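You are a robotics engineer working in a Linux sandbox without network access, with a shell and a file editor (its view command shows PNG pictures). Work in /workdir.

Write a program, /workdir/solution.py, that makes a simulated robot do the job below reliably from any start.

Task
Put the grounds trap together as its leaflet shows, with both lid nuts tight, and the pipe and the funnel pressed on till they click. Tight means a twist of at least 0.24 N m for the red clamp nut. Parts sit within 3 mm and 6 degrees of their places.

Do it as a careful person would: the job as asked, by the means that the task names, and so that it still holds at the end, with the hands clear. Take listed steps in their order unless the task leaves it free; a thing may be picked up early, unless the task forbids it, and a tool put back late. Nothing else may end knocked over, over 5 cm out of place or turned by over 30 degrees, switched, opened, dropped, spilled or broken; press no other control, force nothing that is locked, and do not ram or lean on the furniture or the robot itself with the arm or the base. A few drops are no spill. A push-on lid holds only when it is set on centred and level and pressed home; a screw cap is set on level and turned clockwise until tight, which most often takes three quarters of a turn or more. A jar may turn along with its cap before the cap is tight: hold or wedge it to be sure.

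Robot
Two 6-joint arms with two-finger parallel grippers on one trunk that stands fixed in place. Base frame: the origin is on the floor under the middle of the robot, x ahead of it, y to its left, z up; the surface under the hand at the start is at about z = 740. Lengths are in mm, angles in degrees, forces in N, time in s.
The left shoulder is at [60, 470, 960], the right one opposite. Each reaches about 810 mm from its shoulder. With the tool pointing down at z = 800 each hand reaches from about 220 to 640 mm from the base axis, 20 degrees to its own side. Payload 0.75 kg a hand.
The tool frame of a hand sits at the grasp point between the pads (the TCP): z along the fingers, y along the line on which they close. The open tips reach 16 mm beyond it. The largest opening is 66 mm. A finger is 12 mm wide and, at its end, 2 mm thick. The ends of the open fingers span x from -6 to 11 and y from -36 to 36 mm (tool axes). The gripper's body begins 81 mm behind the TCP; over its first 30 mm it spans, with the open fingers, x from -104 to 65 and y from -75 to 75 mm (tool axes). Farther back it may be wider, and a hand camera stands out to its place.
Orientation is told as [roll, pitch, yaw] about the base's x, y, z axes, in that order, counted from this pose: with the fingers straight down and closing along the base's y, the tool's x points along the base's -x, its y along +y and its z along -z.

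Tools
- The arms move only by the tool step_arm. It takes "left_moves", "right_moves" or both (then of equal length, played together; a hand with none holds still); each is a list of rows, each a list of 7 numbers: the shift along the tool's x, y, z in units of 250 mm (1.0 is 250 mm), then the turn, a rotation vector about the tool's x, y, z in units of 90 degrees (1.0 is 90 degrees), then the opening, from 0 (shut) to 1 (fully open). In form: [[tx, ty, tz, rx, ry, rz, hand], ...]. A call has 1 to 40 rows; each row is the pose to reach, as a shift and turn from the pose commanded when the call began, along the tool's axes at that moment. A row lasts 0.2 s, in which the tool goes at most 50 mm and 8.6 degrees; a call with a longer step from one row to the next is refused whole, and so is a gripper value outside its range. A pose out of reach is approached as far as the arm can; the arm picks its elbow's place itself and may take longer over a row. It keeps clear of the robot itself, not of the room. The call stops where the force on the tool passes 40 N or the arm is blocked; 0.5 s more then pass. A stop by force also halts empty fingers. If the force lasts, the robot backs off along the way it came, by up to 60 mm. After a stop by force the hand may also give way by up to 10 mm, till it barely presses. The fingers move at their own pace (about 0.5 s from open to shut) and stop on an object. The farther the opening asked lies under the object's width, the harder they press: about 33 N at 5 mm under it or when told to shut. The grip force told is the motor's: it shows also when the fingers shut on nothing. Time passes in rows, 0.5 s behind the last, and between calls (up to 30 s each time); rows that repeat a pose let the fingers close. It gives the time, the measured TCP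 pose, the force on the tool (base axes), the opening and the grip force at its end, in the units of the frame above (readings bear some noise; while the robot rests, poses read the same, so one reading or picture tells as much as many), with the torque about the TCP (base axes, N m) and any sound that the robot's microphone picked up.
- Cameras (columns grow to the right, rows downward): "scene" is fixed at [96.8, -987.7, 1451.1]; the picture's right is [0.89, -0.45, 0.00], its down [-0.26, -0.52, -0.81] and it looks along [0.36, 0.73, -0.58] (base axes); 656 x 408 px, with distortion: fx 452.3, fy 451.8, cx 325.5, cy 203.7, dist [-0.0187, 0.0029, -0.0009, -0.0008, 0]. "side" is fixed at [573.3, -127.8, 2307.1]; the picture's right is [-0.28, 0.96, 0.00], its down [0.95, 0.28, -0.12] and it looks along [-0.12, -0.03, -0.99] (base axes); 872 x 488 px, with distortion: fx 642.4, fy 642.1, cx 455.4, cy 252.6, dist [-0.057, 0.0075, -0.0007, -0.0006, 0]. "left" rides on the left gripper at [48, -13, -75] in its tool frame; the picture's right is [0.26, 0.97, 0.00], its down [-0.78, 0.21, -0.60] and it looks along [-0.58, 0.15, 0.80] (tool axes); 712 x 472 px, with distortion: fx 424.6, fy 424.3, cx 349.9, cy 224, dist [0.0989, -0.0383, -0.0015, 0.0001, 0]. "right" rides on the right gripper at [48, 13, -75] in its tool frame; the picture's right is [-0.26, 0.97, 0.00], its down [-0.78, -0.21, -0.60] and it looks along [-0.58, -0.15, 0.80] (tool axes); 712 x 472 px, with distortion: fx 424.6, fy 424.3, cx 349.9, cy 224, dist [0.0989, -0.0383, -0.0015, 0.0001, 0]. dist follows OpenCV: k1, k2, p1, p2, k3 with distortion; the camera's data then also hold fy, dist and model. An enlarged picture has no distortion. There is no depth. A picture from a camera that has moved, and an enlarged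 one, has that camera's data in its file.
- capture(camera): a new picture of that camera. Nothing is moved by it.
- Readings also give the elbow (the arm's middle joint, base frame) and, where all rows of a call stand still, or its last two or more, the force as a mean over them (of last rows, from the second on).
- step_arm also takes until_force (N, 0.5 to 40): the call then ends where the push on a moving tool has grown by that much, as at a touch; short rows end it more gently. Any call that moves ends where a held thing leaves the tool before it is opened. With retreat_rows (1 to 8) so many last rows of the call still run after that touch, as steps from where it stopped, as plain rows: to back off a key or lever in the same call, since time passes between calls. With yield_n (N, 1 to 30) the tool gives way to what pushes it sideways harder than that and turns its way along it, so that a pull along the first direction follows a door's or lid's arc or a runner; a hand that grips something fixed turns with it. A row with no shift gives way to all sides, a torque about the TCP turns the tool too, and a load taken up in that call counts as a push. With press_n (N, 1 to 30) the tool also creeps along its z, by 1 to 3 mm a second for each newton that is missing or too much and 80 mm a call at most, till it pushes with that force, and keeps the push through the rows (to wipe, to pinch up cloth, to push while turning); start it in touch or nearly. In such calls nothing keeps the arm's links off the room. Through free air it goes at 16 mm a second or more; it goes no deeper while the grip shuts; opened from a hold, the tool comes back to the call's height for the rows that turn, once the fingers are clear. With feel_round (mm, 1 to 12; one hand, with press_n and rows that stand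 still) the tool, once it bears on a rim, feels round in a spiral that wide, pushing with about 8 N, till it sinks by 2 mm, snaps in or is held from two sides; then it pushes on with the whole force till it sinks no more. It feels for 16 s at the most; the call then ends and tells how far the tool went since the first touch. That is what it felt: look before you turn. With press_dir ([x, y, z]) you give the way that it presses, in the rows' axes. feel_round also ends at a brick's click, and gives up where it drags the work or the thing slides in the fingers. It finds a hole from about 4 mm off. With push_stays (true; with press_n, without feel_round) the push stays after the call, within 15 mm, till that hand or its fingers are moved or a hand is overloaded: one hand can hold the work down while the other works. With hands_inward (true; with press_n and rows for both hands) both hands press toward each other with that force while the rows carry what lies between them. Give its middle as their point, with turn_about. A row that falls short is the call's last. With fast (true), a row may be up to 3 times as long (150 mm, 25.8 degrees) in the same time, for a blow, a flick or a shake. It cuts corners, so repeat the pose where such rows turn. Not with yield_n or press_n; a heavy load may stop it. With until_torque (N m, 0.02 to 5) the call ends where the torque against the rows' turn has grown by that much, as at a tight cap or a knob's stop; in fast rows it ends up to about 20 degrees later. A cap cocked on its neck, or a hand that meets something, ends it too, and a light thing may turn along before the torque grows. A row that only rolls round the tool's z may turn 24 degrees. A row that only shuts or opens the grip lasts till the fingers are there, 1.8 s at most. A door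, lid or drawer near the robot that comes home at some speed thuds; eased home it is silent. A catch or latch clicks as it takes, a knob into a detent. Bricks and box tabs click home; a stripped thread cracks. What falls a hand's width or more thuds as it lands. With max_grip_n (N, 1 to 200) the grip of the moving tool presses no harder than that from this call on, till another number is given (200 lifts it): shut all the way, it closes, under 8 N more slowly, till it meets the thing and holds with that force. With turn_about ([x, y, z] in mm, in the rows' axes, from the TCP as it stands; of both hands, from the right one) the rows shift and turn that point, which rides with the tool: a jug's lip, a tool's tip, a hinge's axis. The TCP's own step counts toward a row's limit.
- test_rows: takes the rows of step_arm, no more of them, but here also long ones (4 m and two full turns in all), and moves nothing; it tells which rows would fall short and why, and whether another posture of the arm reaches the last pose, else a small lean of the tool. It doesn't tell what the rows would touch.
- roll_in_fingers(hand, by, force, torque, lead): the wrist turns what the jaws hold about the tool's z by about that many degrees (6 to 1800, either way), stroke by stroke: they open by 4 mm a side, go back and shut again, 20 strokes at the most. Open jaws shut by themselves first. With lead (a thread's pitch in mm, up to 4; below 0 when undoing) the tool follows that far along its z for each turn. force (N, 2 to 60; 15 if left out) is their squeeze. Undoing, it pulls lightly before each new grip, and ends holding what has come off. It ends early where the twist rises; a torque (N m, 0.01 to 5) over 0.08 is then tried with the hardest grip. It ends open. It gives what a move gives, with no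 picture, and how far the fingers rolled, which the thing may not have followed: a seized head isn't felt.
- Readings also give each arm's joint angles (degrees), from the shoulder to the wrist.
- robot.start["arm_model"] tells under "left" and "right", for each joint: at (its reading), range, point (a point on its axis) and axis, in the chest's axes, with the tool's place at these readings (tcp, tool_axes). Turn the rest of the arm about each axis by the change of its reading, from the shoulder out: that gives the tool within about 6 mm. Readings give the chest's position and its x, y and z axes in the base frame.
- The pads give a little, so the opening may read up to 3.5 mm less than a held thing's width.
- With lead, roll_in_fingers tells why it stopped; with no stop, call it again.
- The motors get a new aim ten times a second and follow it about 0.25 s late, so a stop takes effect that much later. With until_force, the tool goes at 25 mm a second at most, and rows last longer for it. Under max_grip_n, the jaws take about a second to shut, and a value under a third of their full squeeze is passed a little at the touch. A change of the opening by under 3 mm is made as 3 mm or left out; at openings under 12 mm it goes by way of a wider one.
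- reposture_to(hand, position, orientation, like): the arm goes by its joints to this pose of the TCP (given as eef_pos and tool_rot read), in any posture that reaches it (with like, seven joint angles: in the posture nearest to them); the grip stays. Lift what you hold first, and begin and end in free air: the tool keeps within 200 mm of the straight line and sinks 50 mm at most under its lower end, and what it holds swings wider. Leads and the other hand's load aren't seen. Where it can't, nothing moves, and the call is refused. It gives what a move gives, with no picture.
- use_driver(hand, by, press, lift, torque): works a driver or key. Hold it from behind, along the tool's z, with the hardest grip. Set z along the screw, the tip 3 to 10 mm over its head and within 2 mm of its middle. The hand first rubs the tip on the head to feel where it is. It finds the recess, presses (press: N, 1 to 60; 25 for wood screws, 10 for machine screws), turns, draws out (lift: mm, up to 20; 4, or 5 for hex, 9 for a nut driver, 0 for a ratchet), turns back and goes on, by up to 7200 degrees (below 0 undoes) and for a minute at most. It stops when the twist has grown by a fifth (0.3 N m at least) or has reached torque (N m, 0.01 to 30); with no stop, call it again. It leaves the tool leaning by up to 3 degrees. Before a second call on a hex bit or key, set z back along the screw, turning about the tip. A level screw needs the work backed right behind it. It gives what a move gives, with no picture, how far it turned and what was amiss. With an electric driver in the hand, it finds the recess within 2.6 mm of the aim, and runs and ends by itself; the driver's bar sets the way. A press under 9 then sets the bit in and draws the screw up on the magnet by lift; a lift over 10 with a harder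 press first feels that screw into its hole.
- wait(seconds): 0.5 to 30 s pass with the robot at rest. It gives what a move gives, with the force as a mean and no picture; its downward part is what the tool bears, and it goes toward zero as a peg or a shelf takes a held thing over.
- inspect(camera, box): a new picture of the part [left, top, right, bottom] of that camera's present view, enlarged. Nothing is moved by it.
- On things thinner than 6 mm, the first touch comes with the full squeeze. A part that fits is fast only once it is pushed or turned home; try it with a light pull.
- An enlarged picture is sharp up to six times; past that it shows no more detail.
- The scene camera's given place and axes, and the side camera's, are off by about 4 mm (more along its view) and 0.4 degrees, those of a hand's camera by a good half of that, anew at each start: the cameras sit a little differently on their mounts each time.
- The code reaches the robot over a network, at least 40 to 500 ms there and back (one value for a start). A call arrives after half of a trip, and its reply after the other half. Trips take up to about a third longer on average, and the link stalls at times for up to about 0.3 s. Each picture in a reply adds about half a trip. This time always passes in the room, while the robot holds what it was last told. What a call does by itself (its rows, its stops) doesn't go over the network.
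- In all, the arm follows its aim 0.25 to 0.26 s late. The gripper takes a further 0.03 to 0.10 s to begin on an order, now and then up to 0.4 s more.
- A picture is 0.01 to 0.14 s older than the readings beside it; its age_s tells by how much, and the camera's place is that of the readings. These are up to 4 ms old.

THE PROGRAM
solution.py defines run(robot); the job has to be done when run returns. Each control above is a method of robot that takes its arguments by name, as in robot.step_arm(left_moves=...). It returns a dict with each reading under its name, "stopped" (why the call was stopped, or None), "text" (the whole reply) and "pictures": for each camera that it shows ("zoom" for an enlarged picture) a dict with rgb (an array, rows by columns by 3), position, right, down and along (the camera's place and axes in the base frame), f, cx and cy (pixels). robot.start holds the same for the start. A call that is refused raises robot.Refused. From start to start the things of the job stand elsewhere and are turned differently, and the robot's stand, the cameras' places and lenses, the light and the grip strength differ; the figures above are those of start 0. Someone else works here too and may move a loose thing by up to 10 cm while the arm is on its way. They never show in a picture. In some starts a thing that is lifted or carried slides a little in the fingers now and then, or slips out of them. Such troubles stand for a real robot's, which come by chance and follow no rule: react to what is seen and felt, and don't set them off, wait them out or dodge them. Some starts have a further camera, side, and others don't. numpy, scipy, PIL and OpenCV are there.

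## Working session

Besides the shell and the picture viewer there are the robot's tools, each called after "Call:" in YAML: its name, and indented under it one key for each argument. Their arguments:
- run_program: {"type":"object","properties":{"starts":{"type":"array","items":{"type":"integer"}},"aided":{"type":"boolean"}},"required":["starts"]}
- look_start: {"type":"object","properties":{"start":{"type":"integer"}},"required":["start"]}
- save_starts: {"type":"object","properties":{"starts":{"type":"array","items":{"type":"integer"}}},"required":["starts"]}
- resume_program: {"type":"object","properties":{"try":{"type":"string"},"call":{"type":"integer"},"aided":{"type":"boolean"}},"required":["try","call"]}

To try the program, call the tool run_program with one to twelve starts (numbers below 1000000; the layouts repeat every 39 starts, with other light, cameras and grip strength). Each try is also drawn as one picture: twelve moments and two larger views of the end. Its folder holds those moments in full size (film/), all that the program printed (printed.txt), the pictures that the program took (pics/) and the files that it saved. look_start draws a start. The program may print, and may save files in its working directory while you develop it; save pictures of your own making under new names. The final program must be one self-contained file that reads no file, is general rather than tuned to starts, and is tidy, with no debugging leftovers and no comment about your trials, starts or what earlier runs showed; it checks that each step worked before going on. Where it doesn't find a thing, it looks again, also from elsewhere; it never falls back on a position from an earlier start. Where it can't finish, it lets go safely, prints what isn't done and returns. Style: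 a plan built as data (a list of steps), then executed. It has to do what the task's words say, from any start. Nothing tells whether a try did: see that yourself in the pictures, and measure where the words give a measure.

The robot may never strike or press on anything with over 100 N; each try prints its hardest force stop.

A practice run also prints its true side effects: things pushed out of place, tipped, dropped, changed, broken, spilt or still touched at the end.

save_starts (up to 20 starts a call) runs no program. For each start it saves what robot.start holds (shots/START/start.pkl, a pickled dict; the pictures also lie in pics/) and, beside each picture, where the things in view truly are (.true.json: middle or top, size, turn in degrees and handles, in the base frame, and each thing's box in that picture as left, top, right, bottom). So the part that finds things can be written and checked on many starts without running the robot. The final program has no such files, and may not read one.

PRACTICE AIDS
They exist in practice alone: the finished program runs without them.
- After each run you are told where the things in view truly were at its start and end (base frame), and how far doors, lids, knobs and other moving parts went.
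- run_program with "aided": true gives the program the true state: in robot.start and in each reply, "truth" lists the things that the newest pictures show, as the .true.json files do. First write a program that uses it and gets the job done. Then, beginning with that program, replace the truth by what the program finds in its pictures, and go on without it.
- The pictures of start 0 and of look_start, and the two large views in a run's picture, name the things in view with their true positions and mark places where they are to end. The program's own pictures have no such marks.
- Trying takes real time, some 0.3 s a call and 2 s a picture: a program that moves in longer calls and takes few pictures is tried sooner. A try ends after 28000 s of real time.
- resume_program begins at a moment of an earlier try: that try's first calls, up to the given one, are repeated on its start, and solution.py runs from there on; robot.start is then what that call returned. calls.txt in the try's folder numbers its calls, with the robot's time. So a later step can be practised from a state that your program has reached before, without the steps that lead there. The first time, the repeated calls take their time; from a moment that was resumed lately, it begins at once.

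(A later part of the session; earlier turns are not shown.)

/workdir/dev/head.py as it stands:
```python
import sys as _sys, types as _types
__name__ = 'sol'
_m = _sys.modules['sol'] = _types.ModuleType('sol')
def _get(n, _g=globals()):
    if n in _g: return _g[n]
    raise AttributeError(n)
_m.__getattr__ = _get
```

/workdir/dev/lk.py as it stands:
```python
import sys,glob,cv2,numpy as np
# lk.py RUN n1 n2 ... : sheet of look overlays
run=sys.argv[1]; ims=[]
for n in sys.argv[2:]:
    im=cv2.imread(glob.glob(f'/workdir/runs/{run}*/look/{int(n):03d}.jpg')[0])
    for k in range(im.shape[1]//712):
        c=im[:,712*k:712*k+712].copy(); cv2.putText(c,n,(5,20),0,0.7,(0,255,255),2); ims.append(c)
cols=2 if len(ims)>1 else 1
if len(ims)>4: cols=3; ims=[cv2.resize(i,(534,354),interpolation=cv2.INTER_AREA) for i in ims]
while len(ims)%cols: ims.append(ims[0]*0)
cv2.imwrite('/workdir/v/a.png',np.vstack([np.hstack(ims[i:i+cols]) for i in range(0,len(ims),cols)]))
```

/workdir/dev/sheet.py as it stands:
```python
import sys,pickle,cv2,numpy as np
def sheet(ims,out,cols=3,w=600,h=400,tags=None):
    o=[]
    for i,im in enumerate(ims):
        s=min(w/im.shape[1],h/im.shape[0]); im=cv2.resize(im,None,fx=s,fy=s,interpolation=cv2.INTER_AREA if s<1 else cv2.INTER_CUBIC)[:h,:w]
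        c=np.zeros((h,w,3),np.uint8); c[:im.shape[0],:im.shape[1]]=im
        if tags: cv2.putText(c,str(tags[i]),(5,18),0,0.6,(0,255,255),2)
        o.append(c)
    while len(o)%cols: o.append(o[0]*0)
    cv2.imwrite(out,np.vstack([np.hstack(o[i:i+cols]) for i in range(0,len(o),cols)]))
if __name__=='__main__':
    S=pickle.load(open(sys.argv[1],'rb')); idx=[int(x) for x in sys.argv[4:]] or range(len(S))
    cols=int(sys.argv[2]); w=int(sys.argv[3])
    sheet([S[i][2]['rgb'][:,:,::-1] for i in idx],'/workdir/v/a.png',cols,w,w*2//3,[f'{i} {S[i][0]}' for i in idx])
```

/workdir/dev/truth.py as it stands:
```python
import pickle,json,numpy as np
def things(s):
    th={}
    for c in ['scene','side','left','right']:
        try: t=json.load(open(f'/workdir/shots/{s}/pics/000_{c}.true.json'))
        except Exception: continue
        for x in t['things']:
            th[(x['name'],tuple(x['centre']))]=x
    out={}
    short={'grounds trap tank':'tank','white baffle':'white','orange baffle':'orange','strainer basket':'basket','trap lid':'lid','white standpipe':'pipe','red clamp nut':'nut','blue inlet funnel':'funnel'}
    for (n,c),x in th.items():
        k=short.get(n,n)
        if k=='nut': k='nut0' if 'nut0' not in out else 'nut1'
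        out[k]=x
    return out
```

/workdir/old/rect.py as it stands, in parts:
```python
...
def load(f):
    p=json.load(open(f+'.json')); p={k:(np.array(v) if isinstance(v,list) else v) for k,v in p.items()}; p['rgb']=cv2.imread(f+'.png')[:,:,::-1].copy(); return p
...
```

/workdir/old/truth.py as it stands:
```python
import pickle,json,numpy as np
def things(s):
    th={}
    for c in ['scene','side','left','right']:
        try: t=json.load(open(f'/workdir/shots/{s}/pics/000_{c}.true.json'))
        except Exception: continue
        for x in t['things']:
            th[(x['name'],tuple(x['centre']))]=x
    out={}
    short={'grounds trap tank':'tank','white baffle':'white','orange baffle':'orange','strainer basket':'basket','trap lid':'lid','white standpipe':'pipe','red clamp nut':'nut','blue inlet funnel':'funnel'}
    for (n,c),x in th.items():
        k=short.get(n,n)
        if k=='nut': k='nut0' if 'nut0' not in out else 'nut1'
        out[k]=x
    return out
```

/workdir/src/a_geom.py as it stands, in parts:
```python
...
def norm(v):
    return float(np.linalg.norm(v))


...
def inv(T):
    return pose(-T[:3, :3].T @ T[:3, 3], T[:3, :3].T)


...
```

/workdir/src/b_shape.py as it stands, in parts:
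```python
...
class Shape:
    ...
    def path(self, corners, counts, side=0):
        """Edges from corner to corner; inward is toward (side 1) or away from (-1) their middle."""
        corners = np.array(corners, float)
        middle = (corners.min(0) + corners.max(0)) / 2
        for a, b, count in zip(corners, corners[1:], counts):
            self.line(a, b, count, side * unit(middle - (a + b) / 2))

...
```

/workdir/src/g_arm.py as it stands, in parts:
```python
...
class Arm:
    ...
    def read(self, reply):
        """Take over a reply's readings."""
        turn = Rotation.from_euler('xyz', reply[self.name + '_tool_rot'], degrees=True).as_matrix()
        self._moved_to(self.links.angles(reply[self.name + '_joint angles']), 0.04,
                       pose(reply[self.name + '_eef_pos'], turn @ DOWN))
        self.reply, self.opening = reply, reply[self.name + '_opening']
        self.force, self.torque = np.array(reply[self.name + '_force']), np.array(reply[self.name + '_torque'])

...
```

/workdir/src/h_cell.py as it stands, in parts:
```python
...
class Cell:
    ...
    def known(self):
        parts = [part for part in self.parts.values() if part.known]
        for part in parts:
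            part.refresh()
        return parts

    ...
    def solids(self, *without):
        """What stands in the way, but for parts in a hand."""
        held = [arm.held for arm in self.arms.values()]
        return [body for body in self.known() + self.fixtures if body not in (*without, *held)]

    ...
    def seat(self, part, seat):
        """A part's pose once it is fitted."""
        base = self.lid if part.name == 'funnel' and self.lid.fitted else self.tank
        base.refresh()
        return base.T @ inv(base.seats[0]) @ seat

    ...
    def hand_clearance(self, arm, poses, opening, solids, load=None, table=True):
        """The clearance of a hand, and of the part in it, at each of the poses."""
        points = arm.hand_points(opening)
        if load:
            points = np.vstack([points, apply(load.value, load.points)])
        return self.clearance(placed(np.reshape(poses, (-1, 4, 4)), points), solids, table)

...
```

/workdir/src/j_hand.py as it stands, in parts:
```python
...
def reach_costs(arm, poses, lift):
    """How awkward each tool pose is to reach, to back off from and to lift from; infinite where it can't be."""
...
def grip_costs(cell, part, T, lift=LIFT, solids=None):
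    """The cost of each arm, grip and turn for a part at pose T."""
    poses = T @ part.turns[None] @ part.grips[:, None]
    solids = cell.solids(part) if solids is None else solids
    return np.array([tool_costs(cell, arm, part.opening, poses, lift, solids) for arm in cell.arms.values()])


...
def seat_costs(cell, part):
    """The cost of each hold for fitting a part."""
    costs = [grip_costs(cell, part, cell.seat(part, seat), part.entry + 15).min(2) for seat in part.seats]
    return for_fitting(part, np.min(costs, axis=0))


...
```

```bash
cd /workdir; grep -v "  try" runs/025_start9/dbg.txt | cut -c1-260 | tail -n +10
```

```text
[46] == checkpoint step (<function bring_tank at 0x7fd0683a7380>, None) t=203 pics 18
[46] chart [455.7  89.8] 83 stay 147.1 best 55.0 goal [350.1 115.8] 31 (array([342.9,  93.2]), '63')
[46] stopover standpipe [333.8 336.4 759.4] (array([505., 445., 775.]), array([0., 0., 1.]))
[49] look 0.2s standp 0.73(184) d0.3/0.2
[53] grasp standpipe left 5 1 miss [-0.2  0.4  0.  -0.1  0.1  0.3] open 36.7 cost 15.8
[58] put down False [ 0.8  0.3 -0.4  0.1 -0.2 -0.1] F [-3.5 -1.3  4.6]
[61] stopover first nut [309.1 -52.6 748. ] (array([ 275., -140.,  748.]), array([0., 0., 1.]))
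[64] look 0.2s first  0.63(168) d0.2/0.0
[70] grasp first nut right 0 12 miss [ 0.5 -0.4  0.1  0.1 -0.2 -0.2] open 31.9 cost 7.2
[75] put down False [ 0.5  0.8  0.1  0.1 -0.1  0.2] F [-1.2 -3.   5. ]
[78] stopover second nut [285.2 105.6 748. ] (array([275., 310., 748.]), array([0., 0., 1.]))
[83] look 0.2s second 0.64(166) d0.2/0.0
[88] grasp second nut left 0 14 miss [-0.2 -0.7 -1.4 -0.1 -0.  -0. ] open 32.8 cost 5.8
[93] put down True [ 1.3 -1.3  0.2 -0.1 -0.1  0.1] F [-0.6  0.   1.3]
[100] look 0.2s tank 0.65(854) d0.2/0.1
[105] slid left [-75.  84. 112.] [-0.3  1.   0. ] 28 miss [-6.1  1.4 -4.9  0.7  0.6 -1.9] F [14.6 -2.7 -0.2] 3.7
[111] look 0.4s tank 0.63(2894) d9.5/6.1
[111] chart [339.1  86.2] 57 stay 29.2 best 29.9 goal [335.6  75.6] 61 None
[111] == checkpoint step (<function press_on at 0x7fd0683a7a60>, 'standpipe') t=411 pics 23
[114] look 0.2s standp 0.56(409) d1.4/0.1
[118] grasp standpipe left 0 3 miss [-1.  -0.2 -0.6 -0.   0.4  0.1] open 37.8 cost 4.5
[119] == checkpoint holding standpipe t=442 pics 24
[125] look 1.0s tank 0.48(432),0.66(1135) d1.6/0.2 | standp 0.64(240),0.79(146) d0.6/0.3
[129] lined up change 1.3 miss [ 0.3 -0.1 -1.4  0.1 -0.   0.1] doubt [0.31, 0.29, 0.34, 0.2, 0.22, 0.64]
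[131] look 0.2s tank 0.51(404),0.67(1091) d0.1/0.0 | standp 0.65(236),0.77(170) d0.1/0.1
[133] lined up change 0.1 miss [-0.5 -0.2 -0.8  0.   0.  -0.1] doubt [0.23, 0.21, 0.24, 0.14, 0.16, 0.64]
[134] lowered standpipe [-0.1 -0.4 -1.1  0.1  0.2  0.1] F [-1.6  1.2  0.6] TRUE [100.1  -0.   79. ] yaw 118.0 tilt 179.0
[141] pushed in grip False [-1.  -0.9  0.5  0.2  0.8  0.3] TRUE [98.7  0.3 81. ] yaw 118.0 tilt 180.0
[149] tips [ 0.2  0.7 -1.   0.1  0.  -0. ] [-0.5  0.6  1.5] 21.8
[158] pushed False [-0.2  2.  -0.8  0.4  0.  -0.3] [ 1.1 -0.7 -1.7] 21.8
[161] TROUBLE the standpipe did not click
[161] stopover standpipe [393.8 167.5 819.8] (array([610. , 515. , 759.5]), array([0., 1., 0.]))
[166] look 0.2s standp 0.70(281) d1.0/0.8
[170] grasp standpipe left 3 0 miss [-0.1  0.7 -0.2  0.   0.1  0. ] open 37.4 cost 18.8
[175] put down False [-0.9  0.  -1.6  0.1  0.1 -0.1] F [-4.5 -0.9  1.3]
[182] look 0.2s standp 0.54(291) d0.9/0.5
[187] grasp standpipe left 12 1 miss [-0.3 -0.3 -0.4  0.1 -0.1  0. ] open 36.7 cost 18.6
[188] == checkpoint holding standpipe t=595 pics 30
[195] look 0.7s tank 0.00(0),0.60(581) d0.1/0.1 | standp 0.94(131),0.64(134) d1.5/0.2
[197] lined up change 1.3 miss [ 0.3 -0.4 -0.2 -0.   0.  -0.1] doubt [0.3, 0.58, 0.58, 0.57, 0.33, 0.65]
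[199] look 0.2s tank 0.00(13),0.62(567) d0.1/0.0 | standp 0.91(126),0.57(144) d0.2/0.0
[200] lined up change 0.1 miss [ 0.2 -0.2 -0.9 -0.1 -0.1  0. ] doubt [0.2, 0.42, 0.53, 0.43, 0.25, 0.65]
[201] lowered standpipe [-0.1 -0.7 -0.8 -0.2 -0.3 -0.1] F [-1.3 -2.2  6.4] TRUE [99.3 -0.6 80. ] yaw -104.0 tilt 0.0
[208] pushed in grip True [-0.6 -1.1 -1.9 -0.1 -0.4 -0.4] TRUE [98.7  0.3 79. ] yaw -104.0 tilt 0.0
[211] == checkpoint step (<function set_in at 0x7fd0683a7920>, 'white baffle') t=646 pics 34
[217] look 0.3s white  0.61(678) d0.6/0.6
[222] grasp white baffle left 0 1 miss [ 0.2 -1.1  1.   0.   0.  -0.2] open 12.1 cost 4.2
[223] == checkpoint holding white baffle t=692 pics 35
[229] look 0.6s tank 0.60(1129),0.60(2070) d0.2/0.0 | white  0.50(121),0.73(796) d8.3/4.2
[230] lined up change 8.1 miss [-0.4 -0.3  0.   0.   0.  -0.1] doubt [0.41, 0.45, 0.56, 0.14, 0.17, 0.16]
[232] look 0.3s tank 0.53(1001),0.59(2084) d0.0/0.0 | white  0.52(118),0.69(823) d0.2/0.1
[233] lined up change 0.3 miss [ 0.4 -0.1  0.5 -0.  -0.   0. ] doubt [0.19, 0.25, 0.37, 0.1, 0.12, 0.11]
[236] lowered white baffle [ 1.1 -0.5 -1.7  0.3  0.1 -0.1] F [-0.9  0.4 -0.7] TRUE [-16.1  -1.2  67. ] yaw -180.0 tilt 0.0
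[243] look 0.7s tank 0.60(984),0.57(1962) d0.1/0.0 | white  0.83(129),0.67(550) d3.4/1.6
[243] set in True [  2.3   1.5  -1.   -1.   -2.2 179.8] TRUE [-15.5  -2.   66. ] yaw -180.0 tilt 0.0
[243] == checkpoint step (<function set_in at 0x7fd0683a7920>, 'orange baffle') t=736 pics 41
[248] look 0.2s orange 0.81(626) d0.7/0.1
[254] grasp orange baffle left 0 1 miss [ 1.4  0.1  0.9 -0.1 -0.2  0.2] open 12.1 cost 6.7
[255] == checkpoint holding orange baffle t=778 pics 42
[260] look 0.7s tank 0.58(1176),0.73(1503) d0.2/0.0 | orange 0.82(91),0.79(631) d1.4/0.7
[263] lined up change 1.3 miss [ 0.2  0.2 -0.1  0.  -0.1  0.1] doubt [0.35, 0.4, 0.41, 0.15, 0.14, 0.15]
[265] look 0.3s tank 0.54(1093),0.75(1484) d0.0/0.0 | orange 0.81(101),0.80(626) d0.3/0.0
[268] lined up change 0.1 miss [ 0.2  0.  -0.3 -0.1 -0.1  0.1] doubt [0.23, 0.28, 0.29, 0.11, 0.11, 0.11]
[271] lowered orange baffle [ 1.4 -1.  -0.3  0.   0.  -0. ] F [-0.1  0.2 -0.3] TRUE [49.6 -0.3 67. ] yaw -180.0 tilt 0.0
[278] look 0.7s tank 0.53(1148),0.69(1723) d0.1/0.0 | orange 0.53(186),0.81(335) d5.2/1.2
[278] set in True [  1.3   0.3  -0.9  -0.1  -0.5 179.7] TRUE [49.6 -0.3 67. ] yaw -180.0 tilt 0.0
[278] == checkpoint step (<function set_in at 0x7fd0683a7920>, 'basket') t=825 pics 48
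[280] look 0.3s basket 0.78(743) d0.7/0.1
[284] grasp basket left 0 1 miss [ 0.6  0.5  0.3 -0.   0.  -0. ] open 12.3 cost 3.4
[285] == checkpoint holding basket t=843 pics 49
[292] look 0.7s tank 0.00(0),0.62(1382) d0.1/0.0 | basket 0.86(129),0.72(937) d1.2/0.6
[294] lined up change 1.3 miss [ 0.1  0.2 -0.9 -0.1  0.   0. ] doubt [0.3, 0.36, 0.4, 0.13, 0.12, 0.11]
[296] look 0.2s tank 0.00(0),0.66(1312) d0.0/0.0 | basket 0.90(129),0.75(930) d0.1/0.0
[301] lined up change 0.1 miss [ 0.1 -0.1  1.2 -0.1  0.   0.3] doubt [0.29, 0.34, 0.38, 0.1, 0.1, 0.09]
[307] lowered basket [-0.1 -0.5 -0.6 -0.2 -0.   0.1] F [-1.7  1.8 -1.7] TRUE [-79.9   0.4  80. ] yaw 0.0 tilt 0.0
[314] look 0.6s tank 0.63(678),0.69(1402) d0.0/0.0 | basket 0.85(772),0.86(1029) d1.4/0.4
[314] set in True [ -1.8   0.2  -0.7   0.7  -0.5 179.9] TRUE [-80.4   1.2  80. ] yaw 0.0 tilt 0.0
[314] == checkpoint step (<function set_in at 0x7fd0683a7920>, 'lid') t=908 pics 55
[318] look 0.3s lid 0.73(705) d1.7/0.3
[323] grasp lid right 3 0 miss [-0.8 -0.4 -0.3  0.1 -0.2  0.1] open 13.4 cost 9.6
[324] == checkpoint holding lid t=932 pics 56
[333] look 0.6s tank 0.00(0),0.52(761) d0.3/0.0 | lid 0.67(118),0.55(936) d2.0/0.7
[341] lined up change 2.7 miss [-0.4  0.5  1.5  0.2  0.1 -0. ] doubt [0.56, 0.41, 0.52, 0.12, 0.13, 0.14]
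[343] look 0.3s tank 0.00(0),0.57(759) d0.1/0.0 | lid 0.69(118),0.53(947) d0.3/0.1
[347] lined up change 0.3 miss [-0.4  0.1 -0.3  0.1  0.2 -0.1] doubt [0.46, 0.29, 0.43, 0.09, 0.11, 0.11]
[348] lowered lid [-0.6  0.7  1.4  0.3  0.1  0.1] F [-0.9 -2.4 -1.6] TRUE [  0.8   0.6 148. ] yaw 0.0 tilt 0.0
[355] look 0.7s tank 0.00(22),0.43(738) d0.1/0.0 | lid 0.66(634),0.00(1075) d4.6/1.3
[355] set in True [-1.7  1.7  5.1 -0.9 -0.  -0.8] TRUE [  0.8   0.6 148. ] yaw 0.0 tilt 0.0
[355] == checkpoint step (<function screw_on at 0x7fd0683a7b00>, 'first nut') t=1004 pics 62
[355] stopover first nut [ 275.4 -138.9  748. ] None
[355] TROUBLE the first nut cannot be brought into a good grip
[355] stopover first nut [ 275.4 -138.9  748. ] None
[355] TROUBLE the first nut cannot be brought into a good grip
[355] stopover first nut [ 275.4 -138.9  748. ] None
[355] TROUBLE the first nut cannot be brought into a good grip
[355] stopover first nut [ 275.4 -138.9  748. ] None
[355] TROUBLE the first nut cannot be brought into a good grip
[355] stopover first nut [ 275.4 -138.9  748. ] None
[355] TROUBLE the first nut cannot be brought into a good grip
[355] stopover first nut [ 275.4 -138.9  748. ] None
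[355] TROUBLE the first nut cannot be brought into a good grip
[355] END t=1004 pics 62 cpu 112
```

View /workdir/runs/025_start9/film.png

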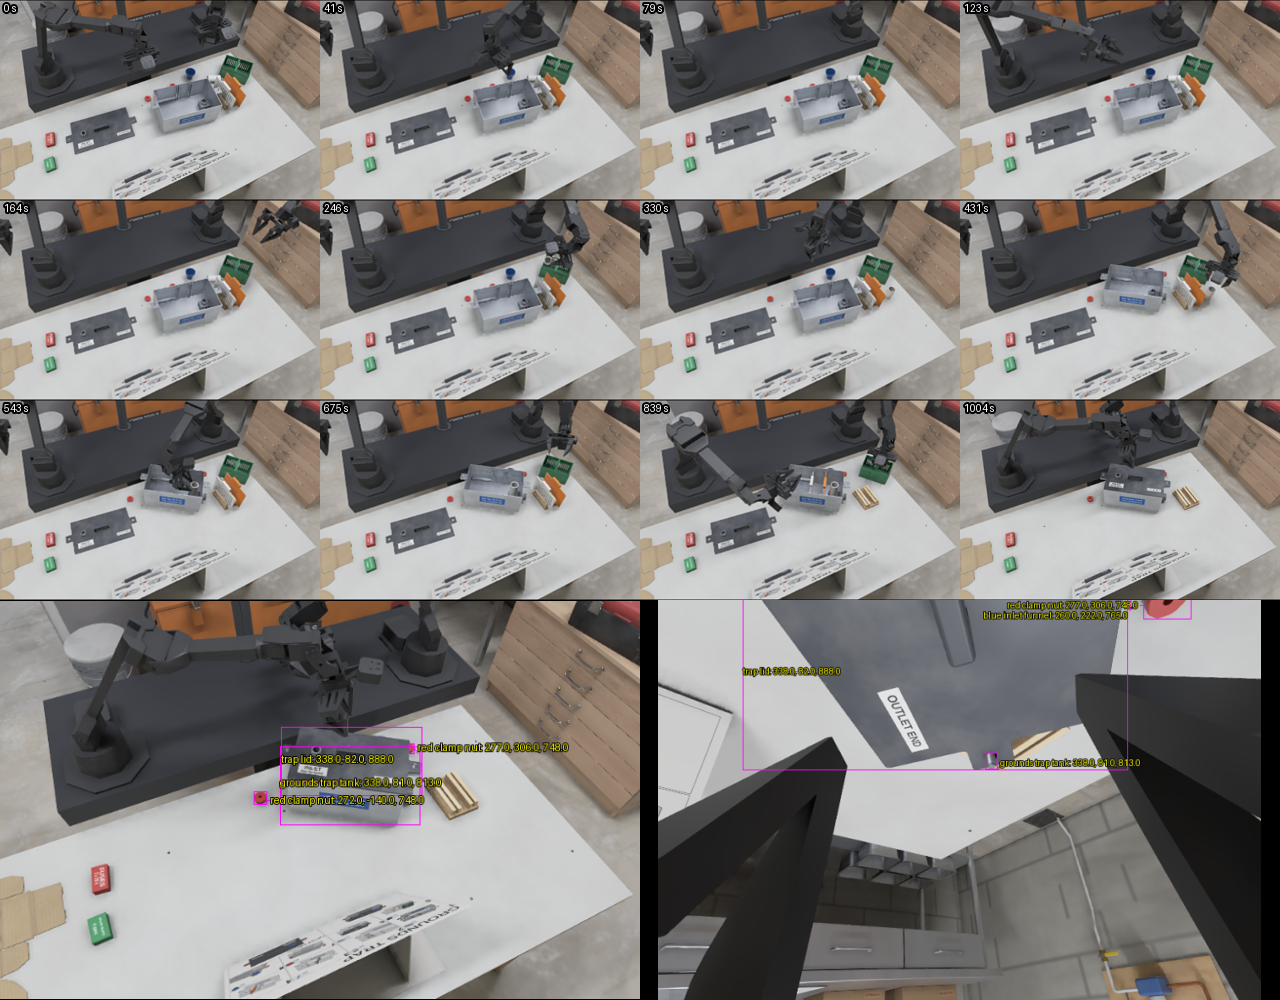

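```bash
cd /workdir
ls -l --time-style=full-iso runs/025_start9/cp_* | awk '{print $7,$9}'; python3 dev/lk.py 025 343 355; cat > /tmp/t1.py <<'E'
exec(open('/workdir/dev/lib.py').read())
cell=pickle.load(open('runs/025_start9/cp_355.pkl','rb'))
cell.known()
for n in ['first nut','second nut','funnel']:
    part=cell.parts[n]
    print(n,part.seats[0][:3,3],cell.seat(part,part.seats[0])[:3,3],seat_costs(cell,part), grip_costs(cell,part,part.T).min(2))
    T=cell.seat(part,part.seats[0]); poses=T@part.turns@part.grips[0]
    for arm in cell.arms.values():
        print(reach_costs(arm,poses,part.entry+15)); print(cell.hand_clearance(arm,poses,part.opening,cell.solids(part)))
print(inv(cell.tank.T)@cell.lid.T)
E
python3 /tmp/t1.py
```

```text
09:21:24.913190051 runs/025_start9/cp_000.pkl
09:21:55.655464213 runs/025_start9/cp_006.pkl
09:23:21.851943363 runs/025_start9/cp_026.pkl
09:25:07.587856153 runs/025_start9/cp_046.pkl
09:29:45.186909575 runs/025_start9/cp_111.pkl
09:30:19.041166064 runs/025_start9/cp_119.pkl
09:33:59.837156149 runs/025_start9/cp_188.pkl
09:35:46.145151374 runs/025_start9/cp_211.pkl
09:36:44.401148758 runs/025_start9/cp_223.pkl
09:38:14.257144723 runs/025_start9/cp_243.pkl
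09:39:06.205142390 runs/025_start9/cp_255.pkl
09:40:35.537138378 runs/025_start9/cp_278.pkl
09:40:58.081137366 runs/025_start9/cp_285.pkl
09:43:01.693131814 runs/025_start9/cp_314.pkl
09:43:36.974298976 runs/025_start9/cp_324.pkl
09:45:43.273124558 runs/025_start9/cp_355.pkl
first nut [-156.    0.  132.] [254.44 -46.07 872.82] [[inf inf inf inf inf inf inf]
 [inf inf inf inf inf inf inf]] [[ inf  inf  inf  inf  inf  inf  inf]
 [3.88 8.77 3.57 8.02 4.25 9.81 5.05]]
[2.46 2.46 2.46  inf  inf 2.47 2.47 2.47 2.46 2.46 2.46 2.45 2.45 2.45 2.44 2.44 2.44 2.44 2.44 2.44 2.44 2.45 2.45 2.45]
[1.55 1.01 0.72 0.67 0.57 0.49 0.42 0.38 0.36 0.34 0.33 0.36 1.61 0.74 0.63 0.53 0.44 0.38 0.34 0.33 0.35 0.37 0.4  0.76]
[0.62 0.62 0.62 0.62 0.62 0.62 0.62 0.62 0.62 0.63 0.63 0.63  inf  inf 0.63 0.62 0.62 0.62 0.62 0.62 0.62 0.62 0.62 0.62]
[1.55 1.01 0.72 0.67 0.57 0.49 0.42 0.38 0.36 0.34 0.33 0.36 1.61 0.74 0.63 0.53 0.44 0.38 0.34 0.33 0.35 0.37 0.4  0.76]
second nut [156.   0. 132.] [425.37 214.94 872.4 ] [[7.5 inf inf inf inf inf inf]
 [inf inf inf inf inf inf inf]] [[ 2.77  5.8   4.    7.67  4.01 10.    5.01]
 [  inf   inf   inf   inf   inf   inf   inf]]
[0.53 0.53 0.53 0.53 0.53 1.67  inf 0.85 0.53 0.53 0.53 0.53 0.53 0.53 0.53 0.53 0.53 0.53 0.53 0.53 0.53 0.53 0.53 0.53]
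[ 4.64 -0.56 -0.67 -0.77 -0.85 -0.92 -0.95 -0.96 -0.94 -0.93  1.9   2.66  5.74  2.76  1.33 -0.63 -0.73 -0.81 -0.88 -0.92 -0.93 -0.96 -0.96 -0.75]
[inf inf inf inf inf inf inf inf inf inf inf inf inf inf inf inf inf inf inf inf inf inf inf inf]
[ 4.64 -0.56 -0.67 -0.77 -0.85 -0.92 -0.95 -0.96 -0.94 -0.93  1.9   2.66  5.74  2.76  1.33 -0.63 -0.73 -0.81 -0.88 -0.92 -0.93 -0.96 -0.96 -0.75]
funnel [-85.   0. 132.] [290.71  15.75 878.99] [[2.78 3.33 3.31 4.2  4.09]
 [4.5  3.43 3.48 4.13 4.09]] [[ 7.25  5.86  5.7  17.34  7.85]
 [  inf   inf   inf   inf   inf]]
[1.25 1.25 1.25 1.25  inf 1.41 1.25 1.25 1.25 1.25 1.25 1.25 1.25 1.25 1.25 1.25 1.25 1.24 1.24 1.25 1.25 1.25 1.25 1.25]
[26.14 26.14 26.14 26.14 20.56 16.79 13.69 11.92 13.67 21.17 26.14 26.14 26.14 26.14 26.14 21.17 13.67 11.92 13.69 16.79 20.56 26.14 26.14 26.14]
[2.97 2.97 2.98 3.   3.01 3.04 3.06 3.09 3.11 3.13 3.14 3.15  inf  inf 3.14 3.13 3.11 3.08 3.06 3.03 3.01 2.99 2.98 2.97]
[26.14 26.14 26.14 26.14 20.56 16.79 13.69 11.92 13.67 21.17 26.14 26.14 26.14 26.14 26.14 21.17 13.67 11.92 13.69 16.79 20.56 26.14 26.14 26.14]
[[  1.     0.01   0.01   0.51]
 [ -0.01   1.     0.01   2.34]
 [ -0.01  -0.01   1.   133.12]
 [  0.     0.     0.     1.  ]]
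```

View /workdir/v/a.png

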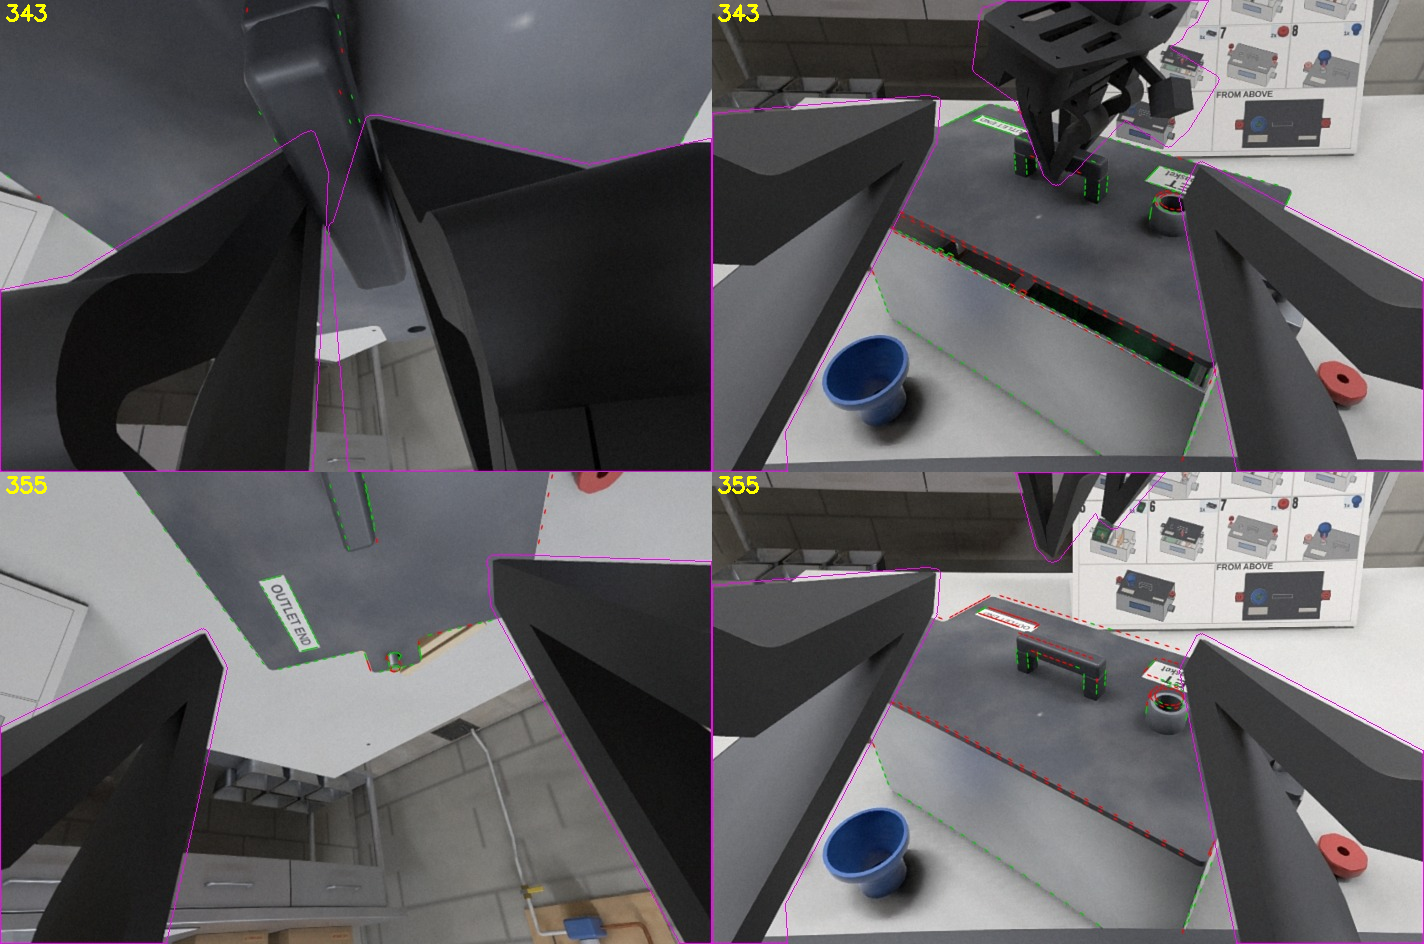

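```bash
cd /workdir && python3 - <<'E'
import pickle,numpy as np,collections,sys,os,glob
sys.path.insert(0,'dev')
log,_=pickle.load(open('runs/025_start9/log.pkl','rb'))
t=0; acc=collections.defaultdict(lambda:[0,0,0])
for n,name,kw,r in log:
    if 'time' not in r: acc[name][0]+=1; continue
    rows=len(kw.get('left_moves',kw.get('right_moves',[])))
    k=name+(' feel' if 'until_force' in kw else '')+(' long' if rows>12 else ' mid' if rows>5 else '')
    acc[k][0]+=1; acc[k][1]+=r['time']-t; acc[k][2]+=rows; t=r['time']
for k,v in acc.items(): print(k,v[0],'time %.0f rows %d'%(v[1],v[2]))
from truth import things
th=things(9)
for k in ['lid','tank','nut0','funnel']: print({a:b for a,b in th[k].items() if a!='box'})
E
nproc; uptime; ps aux --sort=-%cpu | head -5 | cut -c1-150; ls -l --time-style=full-iso runs/024_start9/cp_* | awk '{print $7,$9}'
```

```text
reposture_to 9 time 9 rows 0
step_arm long 70 time 581 rows 2201
capture 49 time 0 rows 0
step_arm mid 49 time 122 rows 439
inspect 13 time 0 rows 0
step_arm 148 time 226 rows 420
step_arm feel mid 7 time 20 rows 75
step_arm feel long 10 time 45 rows 188
{'name': 'trap lid', 'centre': [381.0, -326.0, 758.0], 'size': [342.0, 172.0, 36.0], 'yaw': 86.0, 'tilt': 0, 'foot_top_z': [740.0, 776.0]}
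{'name': 'grounds trap tank', 'centre': [456.0, 85.0, 813.0], 'size': [342.0, 170.0, 146.0], 'yaw': 82.0, 'tilt': 0, 'foot_top_z': [740.0, 886.0]}
{'name': 'red clamp nut', 'centre': [285.0, 101.0, 748.0], 'size': [34.0, 34.0, 16.0], 'yaw': 2.0, 'tilt': 0, 'foot_top_z': [740.0, 756.0]}
{'name': 'blue inlet funnel', 'centre': [260.0, 222.0, 765.0], 'size': [56.0, 56.0, 50.0], 'yaw': 15.0, 'tilt': 0, 'foot_top_z': [740.0, 790.0]}
2
 09:52:03 up  7:44,  0 users,  load average: 0.03, 0.05, 0.04
USER       PID %CPU %MEM    VSZ   RSS TTY      STAT START   TIME COMMAND
root      6353  0.2  0.0      0     0 ?        I    09:19   0:05 [kdamond.0]
root         1  0.2  0.3  66192 13620 ?        S<Ll 02:07   1:13 /process_api --firecracker-init --addr 0.0.0.0:2024 --max-ws-buffer-size 32768 --bloc
root       433  0.0  0.0   5556  1072 ?        Sl   02:07   0:03 line_io_tools/binary_backend --uid 1000 --gid 1000 --startup-timeout 60 --env {"AWS_C
08:07:29.741389230 runs/024_start9/cp_000.pkl
08:08:03.816519292 runs/024_start9/cp_006.pkl
08:09:28.857018489 runs/024_start9/cp_026.pkl
08:11:19.091541274 runs/024_start9/cp_045.pkl
08:15:35.865078093 runs/024_start9/cp_105.pkl
```

```bash
cd /workdir && cat > solution.py <<'E'
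import time
def run(robot):
    t=time.time()
    for k in range(2):
        robot.step_arm(left_moves=[[0,0,0,0,0,0,1]]*40)
    a=time.time()
    robot.wait(seconds=16)
    b=time.time()
    robot.capture(camera='left')
    c=time.time()
    print('wall start %.1f rows %.1f wait %.1f pic %.1f'%(t%1000,a-t,b-a,c-b))
E
python3 - <<'E'
import pickle,numpy as np
log,_=pickle.load(open('runs/025_start9/log.pkl','rb'))
t=0; tot=np.zeros(5)
for n,name,kw,r in log:
    if 'time' not in r: continue
    rows=np.array(kw.get('left_moves',kw.get('right_moves',[])))
    if len(rows)>12 and 'until_force' not in kw:
        from scipy.spatial.transform import Rotation as R
        p=np.vstack([np.zeros(3),rows[:,:3]*250]); Q=R.from_rotvec(np.vstack([np.zeros(3),rows[:,3:6]*90]),degrees=True)
        d=np.linalg.norm(np.diff(p,axis=0),axis=1); a=np.degrees((Q[1:]*Q[:-1].inv()).magnitude())
        tot+=[len(rows),np.maximum(d/48,a/8.3).sum(),(d/48).sum(),(a/8.3).sum(),r['time']-t]
    t=r['time']
print(tot)
E
```

```text
[2201.          957.39402088  529.42266755  844.53918631  580.8       ]
```

Call:
run_program:
  starts: [9]
  aided: true

```text
start 9: the program ran to its end; ended at 34 s after 4 calls; force stops 0; side effects: none; picture: runs/026_start9/film.png
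truly, at the start (base frame, mm): grounds trap tank middle [456.0, 85.0, 813.0], turned 82.0 degrees; white baffle middle [470.0, 297.0, 811.0], turned -90.0 degrees; orange baffle middle [470.0, 353.0, 811.0], turned -90.0 degrees; strainer basket middle [343.0, 469.0, 780.0], turned 130.0 degrees; trap lid middle [381.0, -326.0, 758.0], turned 86.0 degrees; white standpipe middle [336.0, 333.0, 759.0], turned 157.0 degrees; red clamp nut middle [285.0, 101.0, 748.0], turned 2.0 degrees; red clamp nut middle [307.0, -56.0, 748.0], turned -138.0 degrees; blue inlet funnel middle [260.0, 222.0, 765.0], turned 15.0 degrees; trap leaflet middle [746.0, -148.0, 873.0], turned -90.0 degrees
truly, at the end (base frame, mm): grounds trap tank middle [456.0, 85.0, 813.0], turned 82.0 degrees; white baffle middle [470.0, 297.0, 811.0], turned -90.0 degrees; orange baffle middle [470.0, 353.0, 811.0], turned -90.0 degrees; strainer basket middle [343.0, 469.0, 780.0], turned 130.0 degrees; trap lid middle [381.0, -326.0, 758.0], turned 86.0 degrees; white standpipe middle [336.0, 333.0, 759.0], turned 157.0 degrees; red clamp nut middle [285.0, 101.0, 748.0], turned 2.0 degrees; red clamp nut middle [307.0, -56.0, 748.0], turned -138.0 degrees; blue inlet funnel middle [260.0, 222.0, 765.0], turned 15.0 degrees; trap leaflet middle [746.0, -148.0, 873.0], turned -90.0 degrees
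wall start 415.9 rows 12.5 wait 13.2 pic 1.0
```

Call:
run_program:
  starts: [9]
  aided: true

```text
start 9: the program ran to its end; ended at 34 s after 4 calls; force stops 0; side effects: none; picture: runs/027_start9/film.png
truly, at the start (base frame, mm): grounds trap tank middle [456.0, 85.0, 813.0], turned 82.0 degrees; white baffle middle [470.0, 297.0, 811.0], turned -90.0 degrees; orange baffle middle [470.0, 353.0, 811.0], turned -90.0 degrees; strainer basket middle [343.0, 469.0, 780.0], turned 130.0 degrees; trap lid middle [381.0, -326.0, 758.0], turned 86.0 degrees; white standpipe middle [336.0, 333.0, 759.0], turned 157.0 degrees; red clamp nut middle [285.0, 101.0, 748.0], turned 2.0 degrees; red clamp nut middle [307.0, -56.0, 748.0], turned -138.0 degrees; blue inlet funnel middle [260.0, 222.0, 765.0], turned 15.0 degrees; trap leaflet middle [746.0, -148.0, 873.0], turned -90.0 degrees
truly, at the end (base frame, mm): grounds trap tank middle [456.0, 85.0, 813.0], turned 82.0 degrees; white baffle middle [470.0, 297.0, 811.0], turned -90.0 degrees; orange baffle middle [470.0, 353.0, 811.0], turned -90.0 degrees; strainer basket middle [343.0, 469.0, 780.0], turned 130.0 degrees; trap lid middle [381.0, -326.0, 758.0], turned 86.0 degrees; white standpipe middle [336.0, 333.0, 759.0], turned 157.0 degrees; red clamp nut middle [285.0, 101.0, 748.0], turned 2.0 degrees; red clamp nut middle [307.0, -56.0, 748.0], turned -138.0 degrees; blue inlet funnel middle [260.0, 222.0, 765.0], turned 15.0 degrees; trap leaflet middle [746.0, -148.0, 873.0], turned -90.0 degrees
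wall start 472.9 rows 14.8 wait 14.3 pic 1.1
```

```bash
cd /workdir
ls runs; grep -il "slip" runs/*/dbg.txt runs/*/printed.txt 2>/dev/null; python3 - <<'E'
import pickle,glob,collections
seen=collections.OrderedDict()
import re
for f in sorted(glob.glob('/workdir/runs/*/log.pkl')):
    try: log=pickle.load(open(f,'rb'))
    except Exception as e: print(f,e); continue
    log=log[0] if isinstance(log,tuple) else log
    last={}
    for n,name,kw,r in log:
        for l in r.get('text','').split('\n'):
            if not l.startswith(('left_','right_','chest','time','stops so','left joints','right joints')):
                k=re.sub(r'-?[\d.]+','#',l)[:110]; seen.setdefault(k,(f[14:17],n,l[:220]))
        for h in ('left','right'):
            if h+'_opening' in r:
                o,g=r[h+'_opening'],r[h+'_grasp_force']
                if h in last and last[h][1]>15 and last[h][0]>8 and o<3: print('LOST',f,n,h,last[h],o,r['stopped'],r[h+'_eef_pos'],last[h+'p'])
                last[h]=o,g; last[h+'p']=r[h+'_eef_pos']
for v in seen.values(): print(v)
E
```

```text
003_start0
004_start0
005_start0
006_start0
007_start0
008_start0
008_start1
008_start2
008_start3
008_start4
008_start5
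009_start0
009_start22
009_start9
010_start0
011_start2
012_start2
013_start2
014_start2
015_start2
016_start2
017_start2
018_start2
019_start2
020_start2
021_start2
022_start2
023_start9
024_start9
025_start9
026_start9
027_start9Traceback (most recent call last):
  File "<stdin>", line 9, in <module>
ValueError: not enough values to unpack (expected 4, got 3)
```

```bash
cd /workdir && python3 - <<'E'
import pickle,glob,collections
seen=collections.OrderedDict()
import re
for f in sorted(glob.glob('/workdir/runs/*/log.pkl')):
    try: log=pickle.load(open(f,'rb'))
    except Exception as e: print(f,e); continue
    log=log[0] if isinstance(log,tuple) else log
    last={}
    for n,row in enumerate(log):
        r=row[-1]
        if not isinstance(r,dict): continue
        for l in r.get('text','').split('\n'):
            if not l.startswith(('left_','right_','chest','time','stops so','left joints','right joints')):
                k=re.sub(r'-?[\d.]+','#',l)[:60]; seen.setdefault(k,(f[14:17],n,l[:260]))
        for h in ('left','right'):
            if h+'_opening' in r:
                o,g=r[h+'_opening'],r[h+'_grasp_force']
                if h in last and last[h][1]>15 and last[h][0]>8 and o<3: print('LOST',f,n,h,last[h],o,r['stopped'],r[h+'_eef_pos'],last[h+'p'])
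                last[h]=o,g; last[h+'p']=r[h+'_eef_pos']
for v in seen.values(): print(v)
E
for r in runs/0{11..22}*; do echo $r $(grep -c . $r/calls.txt) $(tail -1 $r/printed.txt | cut -c1-100); done
```

```text
('011', 4, '2.43 times; it has an f, cx and cy of its own')
('012', 8, 'taken')
('013', 11, "stopped in row 10 (left hand): the force on the tool changed by as much as was asked; the commanded pose now lies on the row's line, as far along as the tool got")
('014', 1, 'left hand out of reach, approached as far as the arm can: row 2 (row 2: joint 6 at its end (1 is at the shoulder); short by 41.0 mm and 7.0 degrees)')
('014', 29, 'the left tool went since the first touch: [-1.1, -0.7, -36.7]')
('014', 29, 'stopped in row 5 (left hand): the force on the tool passed its limit at 65 N (the readings are from after the stop); the commanded pose is now the measured one')
('021', 64, 'heard: snap')
('022', 11, "stopped in row 9 (right hand): the force on the tool changed by as much as was asked; the commanded pose now lies on the row's line, as far along as the tool got")
runs/011_start2 5 _pickle.PicklingError: Can't pickle <class '<run_path>.Cell'>: import of module '<run_path>' failed
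runs/012_start2 39
runs/013_start2 72 sol.Trouble: no clear way for the left arm
runs/014_start2 111 sol.Trouble: no clear way for the left arm
runs/015_start2 72 left_elbow:
runs/016_start2 69 sol.Trouble: the left arm was stopped: it did not follow
runs/017_start2 120 sol.Trouble: no way to bring the orange baffle to its place
runs/018_start2 172 sol.Trouble: the basket is not where it was
runs/019_start2 189 sol.Trouble: the basket is not where it was
runs/020_start2 221
runs/021_start2 99
runs/022_start2 249 sol.Trouble: no clear way for the right arm
```

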